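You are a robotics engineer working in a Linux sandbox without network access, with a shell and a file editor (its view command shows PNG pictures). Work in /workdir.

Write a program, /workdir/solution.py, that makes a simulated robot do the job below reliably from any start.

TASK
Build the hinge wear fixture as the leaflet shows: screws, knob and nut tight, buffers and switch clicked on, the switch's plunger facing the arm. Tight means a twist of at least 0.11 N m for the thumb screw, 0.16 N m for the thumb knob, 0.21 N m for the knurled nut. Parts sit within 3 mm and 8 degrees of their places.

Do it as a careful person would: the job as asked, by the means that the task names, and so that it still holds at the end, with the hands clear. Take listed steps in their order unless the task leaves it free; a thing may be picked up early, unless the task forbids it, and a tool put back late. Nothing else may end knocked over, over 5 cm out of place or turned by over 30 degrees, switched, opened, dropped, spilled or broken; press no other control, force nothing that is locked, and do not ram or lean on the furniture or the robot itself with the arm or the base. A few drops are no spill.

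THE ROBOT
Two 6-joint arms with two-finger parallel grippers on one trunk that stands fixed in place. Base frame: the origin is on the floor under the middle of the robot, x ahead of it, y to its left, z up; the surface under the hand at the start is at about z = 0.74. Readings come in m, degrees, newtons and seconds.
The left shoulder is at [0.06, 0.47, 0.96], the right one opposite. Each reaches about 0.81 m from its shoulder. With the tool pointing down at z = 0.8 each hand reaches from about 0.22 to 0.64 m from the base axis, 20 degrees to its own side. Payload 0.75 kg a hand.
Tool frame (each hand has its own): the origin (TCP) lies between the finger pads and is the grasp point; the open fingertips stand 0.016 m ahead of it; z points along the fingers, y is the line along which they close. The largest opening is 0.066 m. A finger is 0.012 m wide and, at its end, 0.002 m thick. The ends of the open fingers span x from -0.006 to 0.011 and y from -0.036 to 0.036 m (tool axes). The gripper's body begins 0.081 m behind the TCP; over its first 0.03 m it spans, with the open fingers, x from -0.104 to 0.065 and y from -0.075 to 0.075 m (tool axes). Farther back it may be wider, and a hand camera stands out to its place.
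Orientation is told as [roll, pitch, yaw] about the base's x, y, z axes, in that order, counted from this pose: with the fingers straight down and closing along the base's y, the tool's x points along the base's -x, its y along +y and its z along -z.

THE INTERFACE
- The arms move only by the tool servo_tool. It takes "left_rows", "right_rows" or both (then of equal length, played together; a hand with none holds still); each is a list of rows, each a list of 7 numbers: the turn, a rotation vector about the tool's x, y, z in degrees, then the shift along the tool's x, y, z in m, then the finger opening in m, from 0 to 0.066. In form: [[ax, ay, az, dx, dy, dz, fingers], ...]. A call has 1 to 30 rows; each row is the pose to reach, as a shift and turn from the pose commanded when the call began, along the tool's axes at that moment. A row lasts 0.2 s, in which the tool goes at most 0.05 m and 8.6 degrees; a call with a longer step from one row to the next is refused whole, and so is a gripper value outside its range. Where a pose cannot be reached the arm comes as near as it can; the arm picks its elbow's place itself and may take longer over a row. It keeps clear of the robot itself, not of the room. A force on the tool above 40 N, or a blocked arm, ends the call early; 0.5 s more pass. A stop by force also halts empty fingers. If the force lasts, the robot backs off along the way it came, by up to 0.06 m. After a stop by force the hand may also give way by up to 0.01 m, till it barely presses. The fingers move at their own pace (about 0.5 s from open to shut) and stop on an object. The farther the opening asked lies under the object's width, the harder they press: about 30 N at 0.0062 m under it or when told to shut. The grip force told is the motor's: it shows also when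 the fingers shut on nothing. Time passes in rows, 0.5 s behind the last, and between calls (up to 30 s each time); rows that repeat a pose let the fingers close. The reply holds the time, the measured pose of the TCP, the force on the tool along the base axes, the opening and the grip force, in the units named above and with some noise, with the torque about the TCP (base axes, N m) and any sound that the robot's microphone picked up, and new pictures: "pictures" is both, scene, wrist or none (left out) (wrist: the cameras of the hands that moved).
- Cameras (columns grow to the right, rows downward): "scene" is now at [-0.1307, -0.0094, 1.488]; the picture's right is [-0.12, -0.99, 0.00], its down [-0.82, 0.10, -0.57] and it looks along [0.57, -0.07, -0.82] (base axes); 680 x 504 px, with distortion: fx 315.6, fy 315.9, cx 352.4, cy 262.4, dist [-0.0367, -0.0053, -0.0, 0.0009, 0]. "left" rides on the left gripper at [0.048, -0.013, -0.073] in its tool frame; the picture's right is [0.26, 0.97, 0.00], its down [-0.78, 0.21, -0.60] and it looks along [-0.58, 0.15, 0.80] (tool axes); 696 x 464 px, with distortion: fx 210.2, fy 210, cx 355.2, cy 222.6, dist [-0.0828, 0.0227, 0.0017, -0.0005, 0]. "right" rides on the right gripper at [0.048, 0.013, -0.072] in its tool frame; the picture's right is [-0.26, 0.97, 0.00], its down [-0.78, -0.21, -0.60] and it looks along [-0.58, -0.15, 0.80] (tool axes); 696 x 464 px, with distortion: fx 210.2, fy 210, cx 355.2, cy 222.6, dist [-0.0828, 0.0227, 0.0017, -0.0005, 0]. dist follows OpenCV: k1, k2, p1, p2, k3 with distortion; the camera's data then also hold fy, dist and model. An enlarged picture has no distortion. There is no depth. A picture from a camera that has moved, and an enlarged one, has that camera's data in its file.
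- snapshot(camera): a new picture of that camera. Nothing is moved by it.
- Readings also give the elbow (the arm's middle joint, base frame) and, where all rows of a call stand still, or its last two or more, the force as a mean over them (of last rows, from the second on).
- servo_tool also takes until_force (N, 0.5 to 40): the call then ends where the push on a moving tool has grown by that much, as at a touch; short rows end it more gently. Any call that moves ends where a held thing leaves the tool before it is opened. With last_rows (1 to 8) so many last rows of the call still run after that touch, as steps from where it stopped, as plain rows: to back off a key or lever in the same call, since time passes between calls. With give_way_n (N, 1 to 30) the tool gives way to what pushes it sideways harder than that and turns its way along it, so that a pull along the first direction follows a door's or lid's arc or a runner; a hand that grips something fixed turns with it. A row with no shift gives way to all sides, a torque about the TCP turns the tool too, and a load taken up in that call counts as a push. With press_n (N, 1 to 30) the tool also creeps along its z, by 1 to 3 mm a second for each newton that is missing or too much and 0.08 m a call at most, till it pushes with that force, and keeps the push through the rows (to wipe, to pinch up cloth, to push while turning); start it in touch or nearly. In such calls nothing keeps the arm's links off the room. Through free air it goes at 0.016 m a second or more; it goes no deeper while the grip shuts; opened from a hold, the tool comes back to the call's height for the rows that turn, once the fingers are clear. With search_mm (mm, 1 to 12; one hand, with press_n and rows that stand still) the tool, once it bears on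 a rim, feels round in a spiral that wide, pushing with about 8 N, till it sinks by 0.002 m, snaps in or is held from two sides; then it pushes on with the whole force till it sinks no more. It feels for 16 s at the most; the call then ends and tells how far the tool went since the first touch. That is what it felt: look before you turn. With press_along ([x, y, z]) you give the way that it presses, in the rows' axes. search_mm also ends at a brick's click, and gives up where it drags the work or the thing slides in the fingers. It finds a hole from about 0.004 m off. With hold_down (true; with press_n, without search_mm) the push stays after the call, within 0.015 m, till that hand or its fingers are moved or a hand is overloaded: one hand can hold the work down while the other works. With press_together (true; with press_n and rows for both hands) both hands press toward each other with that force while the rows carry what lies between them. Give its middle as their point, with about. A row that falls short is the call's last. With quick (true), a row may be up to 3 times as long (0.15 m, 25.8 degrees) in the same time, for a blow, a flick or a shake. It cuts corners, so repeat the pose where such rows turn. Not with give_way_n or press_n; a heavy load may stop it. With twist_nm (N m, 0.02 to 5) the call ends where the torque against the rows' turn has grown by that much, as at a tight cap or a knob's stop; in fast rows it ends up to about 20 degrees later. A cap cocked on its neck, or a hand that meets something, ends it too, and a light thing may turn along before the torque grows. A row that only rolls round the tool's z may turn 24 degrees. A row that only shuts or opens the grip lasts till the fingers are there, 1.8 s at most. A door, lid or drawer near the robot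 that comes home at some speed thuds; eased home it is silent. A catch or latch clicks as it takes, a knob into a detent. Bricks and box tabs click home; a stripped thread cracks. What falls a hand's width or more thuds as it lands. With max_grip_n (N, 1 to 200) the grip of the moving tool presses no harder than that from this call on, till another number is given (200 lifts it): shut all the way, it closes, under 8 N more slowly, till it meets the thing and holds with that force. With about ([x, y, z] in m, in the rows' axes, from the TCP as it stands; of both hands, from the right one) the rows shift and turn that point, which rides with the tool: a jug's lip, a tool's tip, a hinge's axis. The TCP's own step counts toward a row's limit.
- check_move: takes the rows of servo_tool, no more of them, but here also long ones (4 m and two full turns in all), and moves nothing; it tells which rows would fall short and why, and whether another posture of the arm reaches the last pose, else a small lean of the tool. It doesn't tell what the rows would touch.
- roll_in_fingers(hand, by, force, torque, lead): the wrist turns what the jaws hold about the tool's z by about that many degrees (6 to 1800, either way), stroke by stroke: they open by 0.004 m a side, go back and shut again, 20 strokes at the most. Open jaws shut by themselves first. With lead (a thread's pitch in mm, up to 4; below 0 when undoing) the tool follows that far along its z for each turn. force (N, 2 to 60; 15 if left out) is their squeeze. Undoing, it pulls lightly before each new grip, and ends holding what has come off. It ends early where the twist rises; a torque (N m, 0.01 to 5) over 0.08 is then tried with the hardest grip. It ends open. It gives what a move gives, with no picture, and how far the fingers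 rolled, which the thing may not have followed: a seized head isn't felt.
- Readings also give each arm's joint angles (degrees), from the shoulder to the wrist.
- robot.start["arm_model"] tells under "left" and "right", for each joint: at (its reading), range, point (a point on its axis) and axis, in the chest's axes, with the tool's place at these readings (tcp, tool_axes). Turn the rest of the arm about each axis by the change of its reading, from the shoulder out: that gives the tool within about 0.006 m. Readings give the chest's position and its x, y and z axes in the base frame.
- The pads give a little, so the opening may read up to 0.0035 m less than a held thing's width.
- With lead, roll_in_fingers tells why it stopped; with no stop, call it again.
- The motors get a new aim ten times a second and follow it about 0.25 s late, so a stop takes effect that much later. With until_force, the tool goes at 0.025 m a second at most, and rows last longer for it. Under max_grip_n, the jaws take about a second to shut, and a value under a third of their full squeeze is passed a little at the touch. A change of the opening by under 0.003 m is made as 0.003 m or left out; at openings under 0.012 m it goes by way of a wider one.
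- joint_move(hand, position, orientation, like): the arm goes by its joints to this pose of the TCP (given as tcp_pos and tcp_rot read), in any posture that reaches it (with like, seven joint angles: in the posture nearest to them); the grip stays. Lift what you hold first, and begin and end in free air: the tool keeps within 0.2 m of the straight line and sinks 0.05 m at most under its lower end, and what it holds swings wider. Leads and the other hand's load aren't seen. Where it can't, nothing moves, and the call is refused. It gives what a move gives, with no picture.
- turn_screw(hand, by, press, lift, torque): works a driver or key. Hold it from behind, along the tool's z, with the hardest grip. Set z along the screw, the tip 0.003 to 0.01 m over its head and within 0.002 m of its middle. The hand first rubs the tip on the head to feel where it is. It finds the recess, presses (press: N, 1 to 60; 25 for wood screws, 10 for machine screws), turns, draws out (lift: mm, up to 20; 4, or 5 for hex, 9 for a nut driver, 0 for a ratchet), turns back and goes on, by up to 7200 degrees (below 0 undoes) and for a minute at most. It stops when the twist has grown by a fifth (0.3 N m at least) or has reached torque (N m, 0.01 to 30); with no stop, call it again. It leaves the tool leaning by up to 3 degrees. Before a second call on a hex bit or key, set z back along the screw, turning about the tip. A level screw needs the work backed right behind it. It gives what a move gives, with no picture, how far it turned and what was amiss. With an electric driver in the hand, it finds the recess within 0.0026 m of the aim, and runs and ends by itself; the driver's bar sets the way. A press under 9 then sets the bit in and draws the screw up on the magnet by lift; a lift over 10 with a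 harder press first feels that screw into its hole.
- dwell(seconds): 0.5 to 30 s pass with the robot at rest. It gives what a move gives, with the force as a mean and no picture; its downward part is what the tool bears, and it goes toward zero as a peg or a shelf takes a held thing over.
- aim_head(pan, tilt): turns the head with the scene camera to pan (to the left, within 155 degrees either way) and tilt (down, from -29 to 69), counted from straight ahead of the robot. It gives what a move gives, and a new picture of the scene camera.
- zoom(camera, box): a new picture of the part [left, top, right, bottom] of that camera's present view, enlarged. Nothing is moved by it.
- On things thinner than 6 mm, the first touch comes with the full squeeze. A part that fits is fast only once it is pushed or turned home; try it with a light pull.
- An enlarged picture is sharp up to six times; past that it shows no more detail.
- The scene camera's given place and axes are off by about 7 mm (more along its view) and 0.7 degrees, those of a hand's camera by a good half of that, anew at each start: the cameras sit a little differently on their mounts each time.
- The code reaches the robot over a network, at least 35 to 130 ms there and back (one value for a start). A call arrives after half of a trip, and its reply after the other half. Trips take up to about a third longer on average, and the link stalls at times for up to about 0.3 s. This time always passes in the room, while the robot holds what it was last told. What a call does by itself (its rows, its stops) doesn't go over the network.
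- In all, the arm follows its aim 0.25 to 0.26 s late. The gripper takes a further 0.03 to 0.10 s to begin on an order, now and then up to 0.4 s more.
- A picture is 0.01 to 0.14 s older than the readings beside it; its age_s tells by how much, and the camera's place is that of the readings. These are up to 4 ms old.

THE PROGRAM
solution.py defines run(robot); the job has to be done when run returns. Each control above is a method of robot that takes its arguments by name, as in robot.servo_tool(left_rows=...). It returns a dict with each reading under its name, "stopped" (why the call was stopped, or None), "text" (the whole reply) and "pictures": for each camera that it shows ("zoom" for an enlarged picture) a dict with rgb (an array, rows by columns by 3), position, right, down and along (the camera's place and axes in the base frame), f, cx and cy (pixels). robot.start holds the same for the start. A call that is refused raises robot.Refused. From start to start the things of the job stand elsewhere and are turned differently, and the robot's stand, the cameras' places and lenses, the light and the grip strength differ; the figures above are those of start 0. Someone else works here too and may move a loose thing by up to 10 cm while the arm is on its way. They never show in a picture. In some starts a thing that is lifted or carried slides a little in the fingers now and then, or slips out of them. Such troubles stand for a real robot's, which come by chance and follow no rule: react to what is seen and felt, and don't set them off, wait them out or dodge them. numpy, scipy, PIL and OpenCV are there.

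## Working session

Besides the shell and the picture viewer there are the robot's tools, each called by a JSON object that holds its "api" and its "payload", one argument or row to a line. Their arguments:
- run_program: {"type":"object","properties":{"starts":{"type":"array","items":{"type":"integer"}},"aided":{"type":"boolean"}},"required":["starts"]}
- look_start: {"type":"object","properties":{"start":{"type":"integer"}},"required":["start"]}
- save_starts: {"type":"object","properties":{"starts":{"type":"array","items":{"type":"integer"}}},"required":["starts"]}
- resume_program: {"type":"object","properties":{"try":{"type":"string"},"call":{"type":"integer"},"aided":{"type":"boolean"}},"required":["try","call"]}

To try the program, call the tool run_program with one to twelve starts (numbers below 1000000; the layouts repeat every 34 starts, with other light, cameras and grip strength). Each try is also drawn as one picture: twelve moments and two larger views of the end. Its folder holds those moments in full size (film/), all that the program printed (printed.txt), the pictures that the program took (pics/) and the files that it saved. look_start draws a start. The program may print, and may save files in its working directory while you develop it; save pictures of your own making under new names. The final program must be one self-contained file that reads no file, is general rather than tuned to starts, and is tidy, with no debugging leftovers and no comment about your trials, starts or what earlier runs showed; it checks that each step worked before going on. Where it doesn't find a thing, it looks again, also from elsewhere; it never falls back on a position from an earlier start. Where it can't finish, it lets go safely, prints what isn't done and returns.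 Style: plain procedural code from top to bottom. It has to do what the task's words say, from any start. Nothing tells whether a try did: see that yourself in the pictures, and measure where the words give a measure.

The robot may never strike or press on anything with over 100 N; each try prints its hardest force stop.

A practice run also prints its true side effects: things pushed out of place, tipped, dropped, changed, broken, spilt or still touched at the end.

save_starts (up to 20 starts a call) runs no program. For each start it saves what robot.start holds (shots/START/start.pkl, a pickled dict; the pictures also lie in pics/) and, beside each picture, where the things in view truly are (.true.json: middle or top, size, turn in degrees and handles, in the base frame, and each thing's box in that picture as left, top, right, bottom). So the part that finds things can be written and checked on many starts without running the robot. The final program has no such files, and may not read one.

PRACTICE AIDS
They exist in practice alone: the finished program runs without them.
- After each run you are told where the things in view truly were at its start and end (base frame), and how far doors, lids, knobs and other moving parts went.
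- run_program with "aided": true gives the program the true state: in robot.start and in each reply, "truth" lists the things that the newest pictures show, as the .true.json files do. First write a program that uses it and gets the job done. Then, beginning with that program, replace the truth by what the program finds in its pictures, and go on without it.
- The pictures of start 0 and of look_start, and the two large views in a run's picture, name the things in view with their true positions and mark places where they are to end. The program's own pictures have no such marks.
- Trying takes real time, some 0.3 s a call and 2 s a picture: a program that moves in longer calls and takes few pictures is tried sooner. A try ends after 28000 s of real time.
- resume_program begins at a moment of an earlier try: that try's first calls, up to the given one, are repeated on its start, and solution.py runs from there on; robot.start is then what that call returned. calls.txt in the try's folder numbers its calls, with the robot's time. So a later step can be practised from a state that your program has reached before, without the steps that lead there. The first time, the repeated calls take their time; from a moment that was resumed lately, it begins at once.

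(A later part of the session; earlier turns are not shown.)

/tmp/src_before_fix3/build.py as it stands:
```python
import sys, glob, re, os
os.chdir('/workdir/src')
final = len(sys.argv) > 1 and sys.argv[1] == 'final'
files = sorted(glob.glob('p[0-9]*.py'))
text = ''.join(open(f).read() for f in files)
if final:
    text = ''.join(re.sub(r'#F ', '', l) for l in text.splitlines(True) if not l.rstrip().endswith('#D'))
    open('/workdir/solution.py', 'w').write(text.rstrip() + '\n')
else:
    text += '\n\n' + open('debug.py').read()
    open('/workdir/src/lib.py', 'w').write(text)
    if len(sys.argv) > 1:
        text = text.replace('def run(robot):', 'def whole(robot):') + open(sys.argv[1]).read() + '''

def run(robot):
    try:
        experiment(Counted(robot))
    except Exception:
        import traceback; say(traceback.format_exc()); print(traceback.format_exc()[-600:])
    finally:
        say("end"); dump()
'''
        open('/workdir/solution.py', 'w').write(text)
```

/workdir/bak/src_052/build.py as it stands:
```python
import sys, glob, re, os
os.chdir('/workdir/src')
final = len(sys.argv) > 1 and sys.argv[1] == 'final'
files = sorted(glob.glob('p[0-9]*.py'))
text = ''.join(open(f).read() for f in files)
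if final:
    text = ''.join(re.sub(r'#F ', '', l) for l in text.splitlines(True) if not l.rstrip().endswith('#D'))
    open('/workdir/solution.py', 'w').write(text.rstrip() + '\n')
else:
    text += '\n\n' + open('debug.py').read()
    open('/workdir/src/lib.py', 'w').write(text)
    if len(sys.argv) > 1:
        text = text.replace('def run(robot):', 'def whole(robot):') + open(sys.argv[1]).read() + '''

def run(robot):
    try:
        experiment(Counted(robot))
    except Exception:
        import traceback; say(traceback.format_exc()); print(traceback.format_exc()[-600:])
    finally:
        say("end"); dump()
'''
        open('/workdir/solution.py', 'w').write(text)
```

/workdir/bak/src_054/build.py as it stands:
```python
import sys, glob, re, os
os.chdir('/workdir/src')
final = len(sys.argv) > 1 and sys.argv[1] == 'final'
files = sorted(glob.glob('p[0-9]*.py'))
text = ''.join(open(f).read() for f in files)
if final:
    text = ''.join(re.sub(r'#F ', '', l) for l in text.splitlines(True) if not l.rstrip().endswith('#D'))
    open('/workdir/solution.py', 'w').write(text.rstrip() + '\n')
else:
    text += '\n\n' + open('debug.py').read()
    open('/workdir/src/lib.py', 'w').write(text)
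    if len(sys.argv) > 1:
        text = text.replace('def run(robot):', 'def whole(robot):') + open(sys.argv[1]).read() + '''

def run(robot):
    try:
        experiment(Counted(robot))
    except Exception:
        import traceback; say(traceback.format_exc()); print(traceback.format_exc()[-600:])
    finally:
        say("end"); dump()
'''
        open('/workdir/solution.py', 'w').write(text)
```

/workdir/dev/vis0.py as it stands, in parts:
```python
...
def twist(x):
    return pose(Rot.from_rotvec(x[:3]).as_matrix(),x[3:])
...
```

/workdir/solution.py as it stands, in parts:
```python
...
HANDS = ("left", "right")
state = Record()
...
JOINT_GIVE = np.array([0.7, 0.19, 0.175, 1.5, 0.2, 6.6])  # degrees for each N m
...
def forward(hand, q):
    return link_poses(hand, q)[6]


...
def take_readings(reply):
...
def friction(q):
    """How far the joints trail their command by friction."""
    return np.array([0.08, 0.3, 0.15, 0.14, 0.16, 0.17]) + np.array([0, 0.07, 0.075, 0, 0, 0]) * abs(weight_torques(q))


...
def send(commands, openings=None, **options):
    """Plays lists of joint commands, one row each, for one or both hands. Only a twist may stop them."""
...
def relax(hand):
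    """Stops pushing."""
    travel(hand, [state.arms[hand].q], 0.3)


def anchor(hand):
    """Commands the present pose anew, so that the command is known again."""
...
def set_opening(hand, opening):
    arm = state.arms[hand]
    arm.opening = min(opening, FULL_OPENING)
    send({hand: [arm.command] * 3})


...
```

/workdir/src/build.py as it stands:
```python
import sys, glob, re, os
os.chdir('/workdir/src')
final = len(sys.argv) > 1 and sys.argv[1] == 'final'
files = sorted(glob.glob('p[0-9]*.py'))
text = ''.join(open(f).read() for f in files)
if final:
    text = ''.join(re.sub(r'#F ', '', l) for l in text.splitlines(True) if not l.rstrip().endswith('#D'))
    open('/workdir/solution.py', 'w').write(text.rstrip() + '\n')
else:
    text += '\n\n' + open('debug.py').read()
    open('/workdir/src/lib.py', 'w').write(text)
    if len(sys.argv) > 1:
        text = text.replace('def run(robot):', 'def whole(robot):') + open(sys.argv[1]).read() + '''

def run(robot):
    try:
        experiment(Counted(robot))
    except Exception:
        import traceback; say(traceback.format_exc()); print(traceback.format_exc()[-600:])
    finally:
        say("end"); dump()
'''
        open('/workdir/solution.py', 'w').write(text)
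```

```bash
cd /workdir; cp bak/solution_054.py solution.py; cat >> solution.py <<'EOF'


def run(robot):
    state.robot, state.arms, state.clicked = robot, {}, False
    for hand in HANDS:
        state.arms[hand] = Record(errors=np.zeros(24), opening=robot.start[hand + "_finger_gap"] * 1000, held=None)
    take_readings(robot.start)
    hand = min(HANDS, key=lambda h: state.arms[h].gap)
    arm = state.arms[hand]
    print(hand, arm.gap, arm.q.round(2), forward(hand, arm.q)[:3, 3])
    op = arm.gap
    anchor(hand)
    q0 = arm.command.copy()
    def roll(angle, **options):
        rows = [arm.command + [0, 0, 0, 0, 0, a] for a in np.linspace(0, angle, int(abs(angle) / 9) + 2)[1:]]
        r = send({hand: rows + rows[-1:]}, **options)
        print(angle, "felt %.3f" % ((arm.command - arm.q - friction(arm.q))[5] / JOINT_GIVE[5]), "lag", (arm.command - arm.q).round(2),
              "q5 %.1f" % arm.q[5], r[hand + "_force"], r[hand + "_wrist_torque"], "gap %.1f" % arm.gap, r[hand + "_finger_force"],
              forward(hand, arm.q)[:3, 3].round(1), r["stopped"])
    print("open")
    for a in (4, 4, 4, 20, 20, -26, -26): roll(a)
    for rep in range(3):
        relax(hand)
        set_opening(hand, 0)
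        print("shut")
        for a in (4, 4, 4, 4, 8, 8, 16, 16, 16, 16, 16): roll(a)
        set_opening(hand, op)
        print("open")
        for a in (4, -58, -58): roll(a)
    robot.snapshot(camera=hand)
    other = [h for h in HANDS if h != hand][0]
    hand, arm = other, state.arms[other]
    anchor(hand)
    print("other")
    for a in (4, 4, 4, 20, 20, -26, -26): roll(a)
EOF
```

```text
(no output)
```

{"api": "resume_program", "payload": {
  "try": "054_start92",
  "call": 381
}}

```text
start 92: the program ran to its end; ended at 882 s after 68 calls; force stops 0; side effects: none; picture: runs/055_start92/film.png
truly, at the start (base frame, m): hinge fixture middle [0.505, 0.15, 0.775], turned -90.0 degrees; pin bracket middle [0.508, 0.528, 0.782], turned -15.0 degrees; thrust washer middle [0.37, 0.545, 0.758], turned -90.0 degrees; thrust bearing middle [0.51, 0.443, 0.747], turned -18.0 degrees; door arm middle [0.349, 0.142, 0.772], turned -84.0 degrees; flanged bush middle [0.417, 0.508, 0.757], turned -168.0 degrees; spacer sleeve middle [0.557, 0.41, 0.75], turned 48.0 degrees; top washer middle [0.37, 0.485, 0.758], turned -90.0 degrees; black load disc middle [0.525, -0.063, 0.746], turned -95.0 degrees; silver load disc middle [0.596, -0.259, 0.746], turned 67.0 degrees; gold load disc middle [0.39, -0.128, 0.746], turned -74.0 degrees; thumb screw middle [0.32, 0.552, 0.749], turned 48.0 degrees; thumb screw middle [0.279, 0.146, 0.749], turned -156.0 degrees; thumb knob middle [0.331, 0.622, 0.748], turned 92.0 degrees; knurled nut middle [0.646, -0.095, 0.748], turned 119.0 degrees; count switch middle [0.319, -0.077, 0.753], turned 77.0 degrees
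truly, at the end (base frame, m): hinge fixture middle [0.462, 0.152, 0.775], turned -91.0 degrees; pin bracket middle [0.463, 0.249, 0.822], turned -91.0 degrees; thrust washer middle [0.37, 0.545, 0.758], turned -90.0 degrees; thrust bearing middle [0.51, 0.443, 0.747], turned -18.0 degrees; door arm middle [0.336, 0.163, 0.772], turned 91.0 degrees; flanged bush middle [0.417, 0.508, 0.757], turned -168.0 degrees; spacer sleeve middle [0.557, 0.41, 0.75], turned 48.0 degrees; top washer middle [0.37, 0.485, 0.758], turned -90.0 degrees; black load disc middle [0.525, -0.063, 0.746], turned -95.0 degrees; silver load disc middle [0.596, -0.259, 0.746], turned 67.0 degrees; gold load disc middle [0.39, -0.128, 0.746], turned -74.0 degrees; thumb screw middle [0.484, 0.275, 0.787], turned 86.0 degrees; thumb screw middle [0.444, 0.275, 0.792], turned 15.0 degrees; thumb knob middle [0.331, 0.622, 0.748], turned 92.0 degrees; knurled nut middle [0.646, -0.095, 0.748], turned 119.0 degrees; count switch middle [0.319, -0.077, 0.753], turned 77.0 degrees
 16.3 [-0.9, -0.3, -0.7] [-0.07, -0.22, 0.01] gap 17.5 32.9 [444.2 276.   68.7] None
8 felt 0.058 lag [ 0.23 -1.03 -0.28  0.04 -0.12  0.56] q5 23.9 [-0.6, -1.2, 0.4] [0.01, -0.24, 0.05] gap 17.5 33.3 [444.2 276.1  68.7] None
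8 felt 0.029 lag [ 0.24 -1.03 -0.29  0.04 -0.08  0.36] q5 32.1 [-1.0, 0.2, 0.3] [-0.08, -0.29, 0.06] gap 17.5 32.8 [444.2 276.   68.6] None
16 felt 0.069 lag [ 0.26 -1.03 -0.3   0.03 -0.11  0.62] q5 47.9 [-1.1, -0.4, 1.2] [-0.09, -0.3, 0.05] gap 17.5 33.5 [444.  276.   68.6] None
16 felt 0.013 lag [ 0.29 -1.03 -0.3  -0.03 -0.13  0.26] q5 64.2 [-3.0, 0.0, -0.5] [-0.04, -0.39, 0.02] gap 17.5 33.1 [443.9 275.9  68.6] None
16 felt 0.083 lag [ 0.3  -1.04 -0.3  -0.05 -0.13  0.72] q5 79.8 [2.0, -2.9, 0.0] [0.04, 0.21, 0.08] gap 17.5 32.9 [443.9 275.9  68.5] None
16 felt 0.101 lag [ 0.31 -1.03 -0.34 -0.09 -0.13  0.84] q5 95.7 [6.6, -3.5, 0.4] [-0.02, 0.23, 0.11] gap 17.5 33.1 [443.7 276.   68.4] None
16 felt 0.070 lag [ 0.32 -1.03 -0.34 -0.07 -0.15  0.63] q5 111.9 [-3.7, 1.2, 0.3] [-0.21, -0.36, 0.0] gap 17.5 32.9 [443.6 276.   68.4] None
open
4 felt 0.072 lag [ 0.2  -1.04 -0.33 -0.14 -0.22  0.65] q5 115.9 [-0.7, 1.9, -2.5] [-0.19, -0.15, 0.05] gap 26.5 0.0 [443.9 277.1  68.4] None
-58 felt -0.036 lag [ 0.1  -0.97 -0.43 -0.1  -0.28 -0.07] q5 58.6 [-3.3, 1.2, -2.0] [-0.09, -0.21, -0.01] gap 26.5 0.0 [443.6 278.   68.5] None
-58 felt -0.055 lag [ 0.01 -1.03 -0.33  0.16 -0.12 -0.2 ] q5 0.7 [-2.4, 0.5, -0.8] [-0.08, -0.03, 0.02] gap 26.5 0.1 [444.5 277.5  68.4] None
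other
4 felt 0.021 lag [ 0.01 -0.39 -0.44 -0.04 -0.11  0.31] q5 -3.0 [0.5, -0.1, 0.9] [-0.02, 0.24, 0.04] gap 33.5 0.1 [ 299.2 -498.7  309.5] None
4 felt 0.036 lag [ 0.01 -0.39 -0.43 -0.04 -0.12  0.41] q5 0.9 [-0.4, 0.4, -1.5] [-0.05, -0.01, 0.03] gap 33.5 0.1 [ 299.2 -498.7  309.6] None
4 felt 0.051 lag [ 0.01 -0.38 -0.41 -0.03 -0.1   0.5 ] q5 4.8 [-0.3, -0.3, -0.4] [-0.03, 0.18, 0.01] gap 33.5 0.1 [ 299.4 -498.7  309.7] None
20 felt 0.036 lag [ 0.01 -0.38 -0.41 -0.02 -0.11  0.41] q5 24.9 [0.6, -0.9, 0.3] [-0.03, 0.2, 0.02] gap 33.5 0.2 [ 299.3 -498.8  309.7] None
20 felt -0.011 lag [-0.   -0.39 -0.41  0.01 -0.09  0.1 ] q5 45.2 [0.4, 0.0, 0.5] [0.0, 0.19, 0.02] gap 33.5 0.1 [ 299.4 -498.8  309.7] None
-26 felt -0.041 lag [-0.01 -0.38 -0.39 -0.05 -0.2  -0.1 ] q5 19.4 [-0.6, 0.5, 0.5] [-0.08, 0.26, 0.01] gap 33.5 0.0 [ 299.1 -498.5  309.8] None
-26 felt -0.044 lag [ 0.06 -0.37 -0.4  -0.03 -0.1  -0.12] q5 -6.6 [1.1, 0.2, 0.3] [-0.08, 0.25, -0.03] gap 33.5 0.0 [ 299.4 -499.   309.8] None
```

```bash
cd /workdir; cp bak/solution_054.py solution.py; cat runs/055*/printed.txt
```

```text
left 26.5 [-26.87  28.91  99.61   0.58  52.18   0.39] [444.1373792  277.12225     67.41278137]
open
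4 felt 0.034 lag [-0.   -1.05 -0.31  0.02 -0.09  0.39] q5 4.0 [1.6, 0.4, -1.8] [-0.05, -0.12, 0.05] gap 26.5 0.1 [444.  277.1  67.6] None
4 felt 0.020 lag [ 0.   -1.04 -0.31 -0.   -0.19  0.3 ] q5 8.1 [-2.3, 0.7, -2.0] [-0.07, -0.2, 0.03] gap 26.5 0.1 [443.8 277.3  67.7] None
4 felt 0.045 lag [ 0.   -1.04 -0.31 -0.2   0.03  0.46] q5 11.9 [4.3, -2.7, -1.4] [0.01, 0.19, 0.1] gap 26.5 0.1 [444.7 277.5  67.7] None
20 felt 0.080 lag [-0.01 -1.04 -0.3  -0.16 -0.09  0.69] q5 31.7 [0.3, 0.4, -2.2] [-0.15, -0.19, 0.07] gap 26.5 0.0 [444.4 277.6  67.7] None
20 felt 0.076 lag [ 0.01 -1.03 -0.28 -0.2  -0.06  0.67] q5 51.7 [2.4, -1.7, -2.2] [0.03, 0.22, 0.09] gap 26.5 0.0 [444.6 277.4  67.8] None
-26 felt -0.089 lag [ 0.03 -1.03 -0.26 -0.05 -0.41 -0.42] q5 26.8 [0.9, -0.4, 0.0] [0.16, 0.12, -0.08] gap 26.5 0.1 [443.3 277.4  68. ] None
-26 felt -0.006 lag [-0.01 -1.03 -0.26 -0.27 -0.02  0.13] q5 0.3 [2.1, -1.1, -0.8] [-0.02, 0.12, 0.06] gap 26.5 0.1 [445.  277.6  68. ] None
shut
4 felt 0.094 lag [ 0.22 -1.08 -0.29  0.06 -0.09  0.79] q5 3.5 [1.7, -1.9, -0.7] [0.0, 0.26, 0.1] gap 17.5 32.8 [444.1 276.   68. ] None
4 felt 0.027 lag [ 0.23 -1.07 -0.27  0.06 -0.14  0.35] q5 7.9 [-3.4, 0.6, 0.2] [-0.09, -0.29, -0.05] gap 17.5 32.9 [444.1 276.   68.1] None
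4 felt 0.088 lag [ 0.23 -1.07 -0.3   0.05 -0.07  0.75] q5 11.5 [2.0, -1.6, 0.1] [0.02, 0.24, 0.1] gap 17.5 33.6 [444.2 276.   68. ] None
4 felt 0.042 lag [ 0.24 -1.08 -0.27  0.07 -0.14  0.45] q5 15.8 [-4.7, 1.0, 0.8] [-0.07, -0.31, -0.05] gap 17.5 32.8 [444.  275.9  68. ] None
8 felt 0.001 lag [ 0.25 -1.08 -0.27  0.01 -0.16  0.17] q5 24.1 [-1.9, -0.3, -0.3] [0.02, -0.24, 0.06] gap 17.5 32.8 [444. 276.  68.] None
8 felt 0.046 lag [ 0.25 -1.09 -0.26  0.01 -0.15  0.47] q5 31.8 [-3.1, 0.5, 0.1] [0.0, -0.3, 0.01] gap 17.5 32.9 [444.1 275.9  68. ] None
16 felt 0.047 lag [ 0.27 -1.1  -0.27  0.01 -0.17  0.48] q5 47.8 [-3.8, 0.6, 0.6] [0.0, -0.3, 0.05] gap 17.5 33.1 [443.9 275.9  67.9] None
16 felt 0.074 lag [ 0.29 -1.1  -0.27 -0.03 -0.19  0.66] q5 63.6 [-4.0, 1.5, 0.0] [-0.04, -0.3, 0.04] gap 17.5 33.5 [443.8 275.9  67.9] None
16 felt 0.088 lag [ 0.32 -1.1  -0.28 -0.11 -0.17  0.75] q5 79.5 [1.3, -1.8, 0.3] [0.0, 0.19, 0.12] gap 17.5 33.4 [443.8 275.8  67.8] None
16 felt 0.061 lag [ 0.3  -1.1  -0.32 -0.06 -0.11  0.57] q5 95.7 [3.5, -3.9, -0.4] [0.0, 0.13, 0.11] gap 17.5 33.3 [443.7 275.9  67.7] None
16 felt 0.041 lag [ 0.3  -1.1  -0.32 -0.11 -0.16  0.44] q5 111.8 [-1.8, 0.4, -0.1] [-0.09, -0.26, 0.02] gap 17.5 33.3 [443.6 276.1  67.7] None
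open
4 felt 0.032 lag [ 0.13 -1.07 -0.31 -0.2  -0.23  0.38] q5 115.9 [-0.2, -0.5, -0.8] [-0.02, 0.1, 0.07] gap 26.5 0.1 [444.2 277.5  68. ] None
-58 felt -0.048 lag [ 0.04 -1.05 -0.31 -0.11 -0.05 -0.14] q5 58.4 [-1.5, 0.5, -1.0] [-0.09, -0.17, -0.03] gap 26.5 0.1 [445.  277.6  68.1] None
-58 felt -0.012 lag [ 0.01 -1.04 -0.39 -0.1   0.04  0.09] q5 0.2 [2.7, -2.0, -2.2] [-0.07, 0.04, 0.0] gap 26.5 0.1 [444.9 277.8  67.9] None
shut
4 felt 0.047 lag [ 0.27 -1.01 -0.35  0.02 -0.09  0.48] q5 3.7 [-4.1, 1.7, 0.3] [-0.1, -0.25, 0.0] gap 17.5 33.1 [443.8 276.1  68.2] None
4 felt 0.007 lag [ 0.26 -1.02 -0.33  0.05 -0.09  0.21] q5 8.0 [-2.7, -0.9, 0.3] [-0.09, -0.22, 0.0] gap 17.5 32.7 [443.9 276.1  68.2] None
4 felt 0.042 lag [ 0.23 -1.1  -0.25  0.06 -0.15  0.45] q5 11.7 [-1.7, 0.2, 0.3] [-0.03, -0.22, 0.03] gap 17.5 33.2 [444.1 276.2  67.9] None
4 felt 0.050 lag [ 0.28 -1.01 -0.36 -0.03 -0.07  0.5 ] q5 15.7 [-0.8, -0.2, 0.1] [-0.06, -0.23, -0.01] gap 17.5 33.2 [443.9 276.2  68.2] None
8 felt 0.033 lag [ 0.27 -1.02 -0.35 -0.01 -0.08  0.39] q5 23.8 [0.2, -0.9, -1.1] [0.02, -0.21, 0.02] gap 17.5 33.1 [443.8 276.2  68.2] None
8 felt 0.004 lag [ 0.28 -1.02 -0.34 -0.   -0.09  0.19] q5 32.0 [-2.6, -0.8, 0.3] [-0.04, -0.39, -0.04] gap 17.5 33.1 [443.8 276.1  68.2] None
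16 felt 0.040 lag [ 0.27 -1.03 -0.33  0.01 -0.1   0.44] q5 47.7 [-0.5, 0.1, -0.8] [0.03, -0.3, 0.04] gap 17.5 33.3 [443.8 276.1  68.1] None
16 felt 0.000 lag [ 0.26 -1.08 -0.28  0.03 -0.13  0.17] q5 64.0 [-3.1, 0.2, -0.5] [-0.02, -0.29, 0.03] gap 17.2 33.3 [443.9 276.1  67.9] None
16 felt 0.005 lag [ 0.29 -1.03 -0.36 -0.01 -0.06  0.2 ] q5 80.0 [0.5, -2.4, 0.1] [-0.04, -0.32, 0.01] gap 17.2 32.3 [443.7 276.1  68. ] None
16 felt 0.007 lag [ 0.3  -1.03 -0.37 -0.03 -0.09  0.22] q5 96.0 [-3.4, 2.1, -0.1] [-0.14, -0.37, 0.0] gap 17.2 32.9 [443.5 276.1  68. ] None
16 felt 0.052 lag [ 0.31 -1.03 -0.38 -0.01 -0.12  0.51] q5 111.7 [-4.0, 0.5, -0.1] [-0.15, -0.35, -0.02] gap 17.2 33.3 [443.4 276.1  68. ] None
open
4 felt 0.077 lag [ 0.31 -1.02 -0.37 -0.22 -0.03  0.68] q5 115.5 [-1.0, 1.3, -0.8] [-0.14, -0.23, 0.0] gap 26.1 0.1 [444.  276.4  68. ] None
-58 felt -0.014 lag [ 0.17 -1.07 -0.3  -0.12  0.11  0.08] q5 58.1 [1.2, -1.0, -2.0] [-0.11, -0.17, -0.03] gap 26.1 0.0 [445.1 276.7  68. ] None
-58 felt -0.077 lag [ 0.02 -1.04 -0.29 -0.01 -0.08 -0.34] q5 0.5 [1.1, -0.4, -1.3] [-0.05, 0.09, 0.0] gap 26.1 0.1 [445.  277.7  68.2] None
shut
4 felt 0.013 lag [ 0.23 -1.04 -0.31  0.03 -0.04  0.26] q5 4.2 [-0.8, 0.5, -0.6] [-0.22, -0.03, 0.0] gap 17.2 32.8 [444.3 276.1  68.5] None
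4 felt 0.057 lag [ 0.23 -1.03 -0.31  0.05 -0.02  0.55] q5 8.0 [-2.8, 0.9, -0.3] [-0.14, -0.16, -0.01] gap 17.2 32.6 [444.3 276.   68.5] None
4 felt 0.029 lag [ 0.23 -1.04 -0.28  0.03 -0.1   0.36] q5 12.1 [-0.3, -0.1, 0.2] [-0.12, -0.21, 0.03] gap 17.2 33.1 [444.3 276.1  68.6] None
4 felt 0.012 lag [ 0.23 -1.02 -0.29  0.05 -0.1   0.25] q5 16.3 [-0.9, -0.3, -0.7] [-0.07, -0.22, 0.01] gap 17.5 32.9 [444.2 276.   68.7] None
8 felt 0.058 lag [ 0.23 -1.03 -0.28  0.04 -0.12  0.56] q5 23.9 [-0.6, -1.2, 0.4] [0.01, -0.24, 0.05] gap 17.5 33.3 [444.2 276.1  68.7] None
8 felt 0.029 lag [ 0.24 -1.03 -0.29  0.04 -0.08  0.36] q5 32.1 [-1.0, 0.2, 0.3] [-0.08, -0.29, 0.06] gap 17.5 32.8 [444.2 276.   68.6] None
16 felt 0.069 lag [ 0.26 -1.03 -0.3   0.03 -0.11  0.62] q5 47.9 [-1.1, -0.4, 1.2] [-0.09, -0.3, 0.05] gap 17.5 33.5 [444.  276.   68.6] None
16 felt 0.013 lag [ 0.29 -1.03 -0.3  -0.03 -0.13  0.26] q5 64.2 [-3.0, 0.0, -0.5] [-0.04, -0.39, 0.02] gap 17.5 33.1 [443.9 275.9  68.6] None
16 felt 0.083 lag [ 0.3  -1.04 -0.3  -0.05 -0.13  0.72] q5 79.8 [2.0, -2.9, 0.0] [0.04, 0.21, 0.08] gap 17.5 32.9 [443.9 275.9  68.5] None
16 felt 0.101 lag [ 0.31 -1.03 -0.34 -0.09 -0.13  0.84] q5 95.7 [6.6, -3.5, 0.4] [-0.02, 0.23, 0.11] gap 17.5 33.1 [443.7 276.   68.4] None
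16 felt 0.070 lag [ 0.32 -1.03 -0.34 -0.07 -0.15  0.63] q5 111.9 [-3.7, 1.2, 0.3] [-0.21, -0.36, 0.0] gap 17.5 32.9 [443.6 276.   68.4] None
open
4 felt 0.072 lag [ 0.2  -1.04 -0.33 -0.14 -0.22  0.65] q5 115.9 [-0.7, 1.9, -2.5] [-0.19, -0.15, 0.05] gap 26.5 0.0 [443.9 277.1  68.4] None
-58 felt -0.036 lag [ 0.1  -0.97 -0.43 -0.1  -0.28 -0.07] q5 58.6 [-3.3, 1.2, -2.0] [-0.09, -0.21, -0.01] gap 26.5 0.0 [443.6 278.   68.5] None
-58 felt -0.055 lag [ 0.01 -1.03 -0.33  0.16 -0.12 -0.2 ] q5 0.7 [-2.4, 0.5, -0.8] [-0.08, -0.03, 0.02] gap 26.5 0.1 [444.5 277.5  68.4] None
other
4 felt 0.021 lag [ 0.01 -0.39 -0.44 -0.04 -0.11  0.31] q5 -3.0 [0.5, -0.1, 0.9] [-0.02, 0.24, 0.04] gap 33.5 0.1 [ 299.2 -498.7  309.5] None
4 felt 0.036 lag [ 0.01 -0.39 -0.43 -0.04 -0.12  0.41] q5 0.9 [-0.4, 0.4, -1.5] [-0.05, -0.01, 0.03] gap 33.5 0.1 [ 299.2 -498.7  309.6] None
4 felt 0.051 lag [ 0.01 -0.38 -0.41 -0.03 -0.1   0.5 ] q5 4.8 [-0.3, -0.3, -0.4] [-0.03, 0.18, 0.01] gap 33.5 0.1 [ 299.4 -498.7  309.7] None
20 felt 0.036 lag [ 0.01 -0.38 -0.41 -0.02 -0.11  0.41] q5 24.9 [0.6, -0.9, 0.3] [-0.03, 0.2, 0.02] gap 33.5 0.2 [ 299.3 -498.8  309.7] None
20 felt -0.011 lag [-0.   -0.39 -0.41  0.01 -0.09  0.1 ] q5 45.2 [0.4, 0.0, 0.5] [0.0, 0.19, 0.02] gap 33.5 0.1 [ 299.4 -498.8  309.7] None
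-26 felt -0.041 lag [-0.01 -0.38 -0.39 -0.05 -0.2  -0.1 ] q5 19.4 [-0.6, 0.5, 0.5] [-0.08, 0.26, 0.01] gap 33.5 0.0 [ 299.1 -498.5  309.8] None
-26 felt -0.044 lag [ 0.06 -0.37 -0.4  -0.03 -0.1  -0.12] q5 -6.6 [1.1, 0.2, 0.3] [-0.08, 0.25, -0.03] gap 33.5 0.0 [ 299.4 -499.   309.8] None
```

```bash
cd /workdir; ls -lt --time-style=+%H:%M bak *.py src /tmp/bash_jobs.*/ 2>/dev/null | head -5; ls -lt --time-style=+%d.%H:%M bak | head -12; ls -lt --time-style=+%d.%H:%M /tmp/bash_jobs.*/ | awk '{print $6}' | head -70 | tr '\n' ' '; echo; wc -l runs/05[234]*/calls.txt | awk '{printf "%s ", $1}'; echo; grep -n "say(" src/*.py | grep -i "twist\|felt\|turned" | head; grep -rh "^ *[0-9.]* *\(felt\|snug\|tight\|stroke\)" runs/04[6-9]*/ runs/05[01]*/ --include=*.txt --include=*.log | head -40
```

```text
-rw-r--r--  1 agent agent 104529 08:53 solution.py
-rw-r--r--  1 agent agent    863 05:02 zv.py
-rw-r--r--  1 agent agent    675 23:31 vt.py
-rw-r--r--  1 agent agent   1664 14:45 odd.py
-rw-r--r--  1 agent agent    531 13:12 lt.py
total 236
-rw-r--r-- 1 agent agent 104529 01.06:50 solution_054.py
drwxr-xr-x 2 agent agent   4096 01.06:50 src_054
drwxr-xr-x 2 agent agent   4096 01.03:51 src_052
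drwxr-xr-x 2 agent agent   4096 01.02:04 src_051
drwxr-xr-x 2 agent agent   4096 31.22:11 src_046
drwxr-xr-x 2 agent agent   4096 31.19:48 src_044
drwxr-xr-x 2 agent agent   4096 31.18:14 src_040
drwxr-xr-x 2 agent agent   4096 31.14:48 src_038
drwxr-xr-x 2 agent agent   4096 31.13:19 src_037
-rw-r--r-- 1 agent agent  19977 31.03:40 p9_job.py
-rw-r--r-- 1 agent agent  11664 31.03:40 p8_handle.py
 01.08:53 01.03:44 31.21:22 
1122 1306 1293 1338 1271 1243 1263 1333 1563 1357 1450 1364 1241 1299 1291 1515 1384 1419 1384 1316 1299 1422 1412 1365 1210 1351 34811 
src/fix5.py:57:    say("fixture", moved(found.T @ inverse(fixture.T), target) - target, to_twist(found.T @ inverse(fixture.T))[:3]) #D
src/lib.py:1450:    say("spot", centre(thing) - before, to_twist(swing)[:3], "at", centre(thing), lean(thing.T).round()) #D
src/lib.py:1533:    say("hold", "gap", round(arm.gap, 1), "turn", to_twist(inverse(tool) @ found.T @ inverse(arm.grip))[:3], "shift", moved(inverse(tool) @ found.T, thing.grips[0].point) - moved(arm.grip, thing.grips[0].point)) #D
src/lib.py:1680:    say("fixture", moved(found.T @ inverse(fixture.T), target) - target, to_twist(found.T @ inverse(fixture.T))[:3]) #D
src/lib.py:1805:        say("pull", hand, 180 - lean(tools[hand]), heading(tools[hand][:3, 2]), to_twist(hold)[3:], miss(hand, tools[hand]), ways[hand]) #D
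src/lib.py:1837:        say("goal", to_twist(goal), reach_cost(goal), "now", to_twist(state.fixture.T), reach_cost(state.fixture.T)) #D
src/lib.py:2102:        say("snug", np.array(twists), round(arm.gap, 1), state.reply[hand + "_wrist_torque"]) #D
src/lib.py:2114:            say("stroke", turned, round(felt[0], 3), round(arm.gap, 1), state.reply[hand + "_wrist_torque"]) #D
src/lib.py:2194:    say("scene", found.support, to_twist(fixture.T @ inverse(found.T))) #D
src/p8_handle.py:144:    say("spot", centre(thing) - before, to_twist(swing)[:3], "at", centre(thing), lean(thing.T).round()) #D
```

```bash
cd /workdir; grep -rl "snug \[" runs/04* runs/05[01]* --include=*.txt --include=*.log 2>/dev/null | tail -40 > /tmp/fl; wc -l < /tmp/fl; tail -3 /tmp/fl; for f in $(cat /tmp/fl | tail -22); do echo "== $f"; grep -h "snug \[" $f | sed 's/.*snug //; s/\] \([0-9.]*\) .*/] \1/' | tr -s ' ' | tr '\n' '|' | cut -c1-900; echo; done; grep -n "def roll" -B3 -A32 src/p9*.py | head -80
```

```text
40
runs/051_start78/say.txt
runs/051_start79/say.txt
runs/051_start80/say.txt
== runs/046_start56/say.txt
[0. 0.04 0.04 0.04 0.02 0.04 0.06 0.06 0.04 0.01 0.01 0.04] 17.2|[0. 0.15 0.24] 17.5|[0. 0.18] 17.5|[ 0. 0.04 0.03 0.01 0.03 -0.01 0.01 0.1 0.06 0.05 0.01 0.1 ] 17.5|[ 0. 0.02 0.03 0.01 0.01 -0.01 -0.01 -0. 0. -0. 0.01 0.04] 17.5|[0. 0.11 0.14 0.14 0.09 0.12 0.17] 17.5|[0. 0.19] 17.5|[0. 0.34] 30.0|[0. 0.28] 30.0|[0. 0.2 0.3] 26.1|[0. 0.2 0.33] 26.1|

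== runs/046_start57/say.txt
[0. 0.07 0.2 ] 17.8|[0. 0.18] 17.8|[0. 0.08 0.09 0.11 0.05 0.11 0. 0.11 0.07 0.13 0.12 0.12] 17.8|[ 0. 0.01 0.05 0.02 0.09 -0.01 0.1 0.06 0.05 0.02 -0.01 0.02] 17.8|[0. 0.05 0.03 0.08 0.08 0.09 0.02 0.12 0.08 0.11 0.08 0.03] 17.8|[ 0. -0.01 -0.01 0.03 0. 0.03 0.09 -0.01 -0.02 0. 0.05 -0. ] 17.8|[ 0. 0.04 0.09 0.01 -0.01 0.06 -0.01 0.06 0.04 0.01 0.04 0.01] 17.8|[0. 0.06 0.07 0.11 0.1 0.1 0.09 0.09 0.01 0.07 0.13 0.03] 17.8|[ 0. 0.15 0.13 0.12 -0.02 0.06 0.07 0.14 0.1 0.21] 17.8|[0. 0.16] 17.8|

== runs/046_start58/say.txt
[ 0. -0.03 -0.04 0.04 0.07 0.02 0.1 0.04 0.07 0.09 0.07 0.07] 17.6|[ 0. 0.01 0. -0.02 0.05 0.08 0.07 0.04 -0. 0.06 0.05 0.06] 17.6|[ 0. -0.05 0.06 -0.02 0.04 -0.02 -0. 0.04 -0.03 0.04 -0.02 0.04] 17.6|[0. 0.23] 17.6|[0. 0.2] 17.6|[ 0. 0.09 0.06 0.02 0.09 0. -0. 0.03 0.08 0.04 0.05 -0.02] 17.6|[0. 0.06 0.03 0.06 0.07 0.07 0.1 0.08 0.06 0.11 0.13 0.07] 17.6|[ 0. -0.01 -0.01 0.03 -0.01 0.01 0. 0.12 0.01 0.09 0.03 0.12] 17.6|[0. 0.09 0.01 0.08 0.03 0.07 0.01 0.01 0.1 0.01 0.02 0.03] 17.6|[ 0. 0.09 0.05 0.09 -0.03 0.11 0.02 0.09 -0.03 0.12 0.03 0.01] 17.6|[0. 0.08 0.02 0.07 0. 0.02 0.07 0. 0.07 0.03 0.13 0.02] 17.6|[ 0. 0.05 0.11 0.02 0.09 0. -0.03 0.11 0. 0.05 -0.03 0.03] 17.6|[0. 0.05 0.09 0.06 0.03 0.04 0.06 0.02 0.11 0.11 0.04 0.12] 17.6|[ 0. 0.07 0.04 -0. 0.01 -0. 0.04 -0.01 0.11 0.03 0. 0.07] 17.6|[ 0. 0.11 0.08 0.12 0.09 0.07 -0.03 0.05 0.1 0.09 -0.05 0.12] 17.6|[0. 0.06 0.04 0.08 0.11

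== runs/046_start59/say.txt
[ 0. 0.03 0.03 0.02 -0.01 0. 0.02 0.06 0. 0.04 0. 0.02] 17.4|[0. 0.15 0.22] 17.4|[0. 0.12 0.2 ] 17.4|[0. 0.05 0.02 0.05 0.03 0.07 0.06 0.03 0.05 0.02 0.05 0.04] 17.4|[0. 0.27] 17.4|[0. 0.23] 17.4|[0. 0.28] 29.8|[0. 0.31] 30.1|[0. 0.32] 26.0|[0. 0.34] 26.0|

== runs/046_start60/say.txt
[0. 0.17] 17.4|[0. 0.18] 17.4|[0. 0.24] 17.4|[0. 0.22] 17.4|[0. 0.24] 29.8|[0. 0.28] 30.0|[0. 0.07 0.2 0.31] 26.0|[0. 0.24 0.11 0.3 ] 26.0|

== runs/046_start61/say.txt
[0. 0.21] 17.6|[0. 0.19] 17.6|[0. 0.17] 17.6|[0. 0.2] 17.6|[0. 0.22 0.28] 30.1|[0. 0.22 0.28] 30.1|[0. 0.17 0.25 0.33] 26.3|[0. 0.17 0.2 0.31] 26.5|

== runs/046_start62/say.txt
[0. 0.18] 17.4|[0. 0.26] 17.4|[ 0. 0.06 0.02 0. 0.03 -0. 0.01 0. 0.02 -0.01 0.02 -0.02] 17.4|[ 0. 0.02 -0. 0.03 0.05 0.01 0. 0.02 0. 0.01 0. 0. ] 17.4|[ 0. -0.02 0.02 0.01 0. -0.01 0.01 -0.01 0.02 0.06 0.02 0.04] 17.4|[0. 0.16] 17.4|[0. 0.17] 17.4|[0. 0.25] 30.1|[0. 0.25] 29.9|[0. 0.27 0.33] 26.1|[0. 0.22 0.35] 26.1|

== runs/046_start63/say.txt
[0. 0.16] 17.5|[0. 0.17] 17.5|[ 0. 0.08 0.02 -0.03 -0.04 0.07 0. -0.05 0.09 0.03 -0.02 -0.04] 17.5|[ 0. -0. -0.03 0.02 -0. -0.02 -0.02 -0.06 0.04 -0.02 -0.05 0.07] 17.5|[0. 0.13 0.19] 17.5|[0. 0.23] 17.5|[0. 0.19 0.24] 29.8|[0. 0.22 0.25] 30.0|[0. 0.28 0.35] 26.2|[0. 0.34] 26.1|

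== runs/046_start64/say.txt
[0. 0.19] 17.7|[0. 0.19] 17.7|[0. 0.1 0.14 0.21] 17.7|[0. 0.12 0.09 0.17] 17.7|

== runs/046_start65/say.txt
[0. 0.11 0.22] 17.4|[0. 0.13 0.22] 17.4|[0. 0.21] 17.4|[0. 0.18] 17.4|[0. 0.09 0.29] 30.0|[0. 0.07 0.25] 30.0|[0. 0.09 0.3 ] 26.1|[0. 0.19 0.31] 26.1|

== runs/051_start68/say.txt
[0. 0.22] 17.4|[0. 0.22] 17.5|[0. 0.2] 17.5|[0. 0.22] 17.5|[0. 0.24] 30.8|[0. 0.28] 30.8|[0. 0.22 0.19 0.29 0.38] 26.3|[0. 0.28 0.26 0.21 0.33] 26.3|

== runs/051_start69/say.txt
[0. 0.13 0.13 0.18] 17.5|[0. 0.15] 17.5|[ 0. 0.02 -0.06 0.01 -0.04 0.01 0. 0.04 0.01 -0.06 0.01 -0.01] 17.5|[0. 0.11 0.16] 17.5|[0. 0.17] 17.5|[0. 0.32] 30.0|[0. 0.28] 29.8|[0. 0.31] 26.6|[0. 0.35] 26.4|

== runs/051_start70/say.txt
[ 0. 0. 0.02 0.06 0.03 0.05 -0. 0.09 0.01 0.11 0.03 0.04] 17.5|[ 0. 0.02 -0.01 0.09 0.05 0.1 0.07 0.07 0.06 0.03 0.13 0.04] 17.4|[ 0. -0.01 0.09 0.01 0.06 0.04 0.04 0.02 0.05 0.02 0.07 0.02] 17.5|[ 0. 0.01 -0.01 0.05 0.05 0.03 0.02 0.07 0.04 0.05 0.05 -0.01] 17.5|[0. 0.16] 17.5|[0. 0.16] 17.5|[0. 0.04 0.03 0.05 0.03 0.04 0.04 0.03 0.03 0.06 0.05 0.03] 17.5|[0. 0.05 0.07 0.04 0.02 0.06 0.03 0.02 0.03 0.05 0.05 0.02] 17.5|[ 0. 0.03 -0. 0.01 0.02 0.05 0.03 0.02 0.05 0.05 0.02 0.01] 17.5|[0. 0.16] 17.5|[0. 0.2] 17.5|[0. 0.28] 30.7|[0. 0.23] 30.7|[0. 0.28 0.35] 26.7|[0. 0.38] 26.2|

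== runs/051_start71/say.txt
[0. 0.21] 17.4|[0. 0.16] 17.4|[0. 0.13 0.21] 17.4|[0. 0.1 0.24] 17.4|[0. 0.24] 30.9|[0. 0.23] 30.9|[0. 0.23 0.28 0.32] 26.1|[0. 0.2 0.19 0.29 0.39] 26.1|

== runs/051_start72/say.txt
[0. 0.17] 17.4|[0. 0.2] 17.4|[0. 0.13 0.21] 17.4|[0. 0.1 0.17] 17.4|[0. 0.1 0.25] 29.9|[0. 0.26] 30.4|[0. 0.25 0.36] 26.5|[0. 0.31] 26.0|

== runs/051_start73/say.txt
[0. 0.23] 17.5|[0. 0.22] 17.5|[0. 0.09 0.14 0.18] 17.5|[0. 0.13 0.18] 17.5|[0. 0.18 0.36] 29.7|[0. 0.16 0.29] 30.1|[0. 0.34] 26.9|[0. 0.34] 26.9|

== runs/051_start74/say.txt
[0. 0.22] 17.5|[0. 0.22] 17.5|[0. 0.22] 17.5|[0. 0.2] 17.5|[0. 0.28] 30.0|[0. 0.31] 30.0|[0. 0.24 0.22 0.18 0.22 0.29 0.35] 26.1|[0. 0.34] 26.5|

== runs/051_start76/say.txt
[ 0. -0.02 0.01 0.04 -0.03 0.08 0. 0.03 0.04 0.04 0.06 0.04] 17.5|[0. 0.19] 17.5|[0. 0.13 0.21] 17.5|[0. 0.16] 17.5|[0. 0.22] 17.5|[0. 0.22 0.33] 30.8|[0. 0.31] 30.8|[0. 0.34] 26.6|[0. 0.37] 26.6|

== runs/051_start77/say.txt
[0. 0.14 0.17] 17.5|[0. 0.22] 17.5|[0. 0.16] 17.5|[0. 0.17] 17.5|[0. 0.26] 30.7|[0. 0.3] 30.5|[0. 0.27 0.16 0.22 0.38] 26.0|[0. 0.37] 26.7|

== runs/051_start78/say.txt
[0. 0.23] 17.4|[0. 0.22] 17.4|[0. 0.19] 17.4|[0. 0.21] 17.4|[0. 0.3] 30.7|[0. 0.26] 30.7|[0. 0.33] 26.6|[0. 0.37] 26.6|

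== runs/051_start79/say.txt
[0. 0.18] 17.5|[0. 0.13 0.17] 17.5|[0. 0.07 0.13 0.19] 17.5|[0. 0.2] 17.5|[0. 0.24] 30.8|[0. 0.26] 30.4|[0. 0.3] 27.0|[0. 0.26 0.32] 27.0|

== runs/051_start80/say.txt
[0. 0.25] 17.5|[0. 0.24] 17.5|[0. 0.12 0.24] 17.5|[0. 0.19] 17.5|[0. 0.25] 30.0|[0. 0.23] 30.0|[0. 0.24 0.22 0.09 0.24 0.33] 26.1|[0. 0.25 0.23 0.17 0.17 0.28 0.32] 26.1|

361-        if not grips(hand, thing.width):
362-            raise Trouble(f"the fingers miss the {thing.name}")
363-
364:    def roll(angle, **options):
365-        rows = [arm.command + [0, 0, 0, 0, 0, a] for a in np.linspace(0, angle, int(angle / 9) + 2)[1:]]
366-        reply = send({hand: rows + rows[-1:]}, **options)
367-        return np.inf if reply["stopped"] else (arm.command - arm.q - friction(arm.q))[5] / JOINT_GIVE[5]
368-
369-    def snug():
370-        """Turns on in small steps till the twist is well over what is asked; tells the most that was felt."""
371-        set_opening(hand, opening)
372-        slide(hand, shift(z=15) @ true_tool(hand), 0.2)
373-        grip_anew()
374-        twists, start = [0], true_tool(hand)
375-        while max(twists) < 1.4 * task.twist and len(twists) < 12 and arm.command[5] + 4 < last:
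376-            twists.append(roll(4))
377-            if max(twists) > task.twist and length((true_tool(hand) - start)[:2, 3]) > 2:
378-                break  # the fingers are rolling off sideways
379-        say("snug", np.array(twists), round(arm.gap, 1), state.reply[hand + "_wrist_torque"]) #D
380-        return max(twists)
381-
382-    turned, felt = 0, []
383-    while sum(twist > 1.4 * task.twist for twist in felt) < 2 and sum(twist > 1.1 * task.twist for twist in felt) < 4:
384-        if turned > 360 * (task.depth + 5):
385-            raise Trouble(f"the {thing.name} turns without getting tight")
386-        if felt and felt[-1] > 0.8 * task.twist:
387-            felt.append(snug())
388-        else:
389-            grip_anew()
390-            felt = [min(roll(last - first, twist_nm=task.twist), task.twist)]
391-            say("stroke", turned, round(felt[0], 3), round(arm.gap, 1), state.reply[hand + "_wrist_torque"]) #D
392-        turned += last - first
393-    set_opening(hand, opening)
394-    thing.T = seat_of(thing)
395-    lift(hand)
396-    check_seat(hand, thing, 0)
```

```bash
cd /workdir; python - <<'EOF'
import glob
f=[x for x in glob.glob('src/p9*.py') if 'def snug' in open(x).read()][0]
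s=open(f).read()
a='''        """Turns on in small steps till the twist is well over what is asked; tells the most that was felt."""
'''
b='''        """Turns on in small steps till the twist is well over what is asked, and tells the twist.

        Where it never gets there, the peaks are only the wrist's scatter, and the median counts.
        """
'''
assert s.count(a)==1 and s.count("        return max(twists)\n")==1
s=s.replace(a,b).replace("        return max(twists)\n","        return max(twists) if len(twists) < 12 else np.median(twists[1:])\n")
open(f,'w').write(s)
EOF
python build.py final; diff bak/solution_054.py solution.py; python -c "import solution" && cp solution.py bak/solution_056.py
```

```text
python3.13: can't open file '/workdir/build.py': [Errno 2] No such file or directory
```

```bash
cd /workdir/src; python build.py final; cd ..; diff bak/solution_054.py solution.py; python -c "import solution" && cp solution.py bak/solution_056.py; awk 'length>120' solution.py | wc -l
```

```text
2047c2047,2050
<         """Turns on in small steps till the twist is well over what is asked; tells the most that was felt."""
---
>         """Turns on in small steps till the twist is well over what is asked, and tells the twist.
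> 
>         Where it never gets there, the peaks are only the wrist's scatter, and the median counts.
>         """
2056c2059
<         return max(twists)
---
>         return max(twists) if len(twists) < 12 else np.median(twists[1:])
0
```

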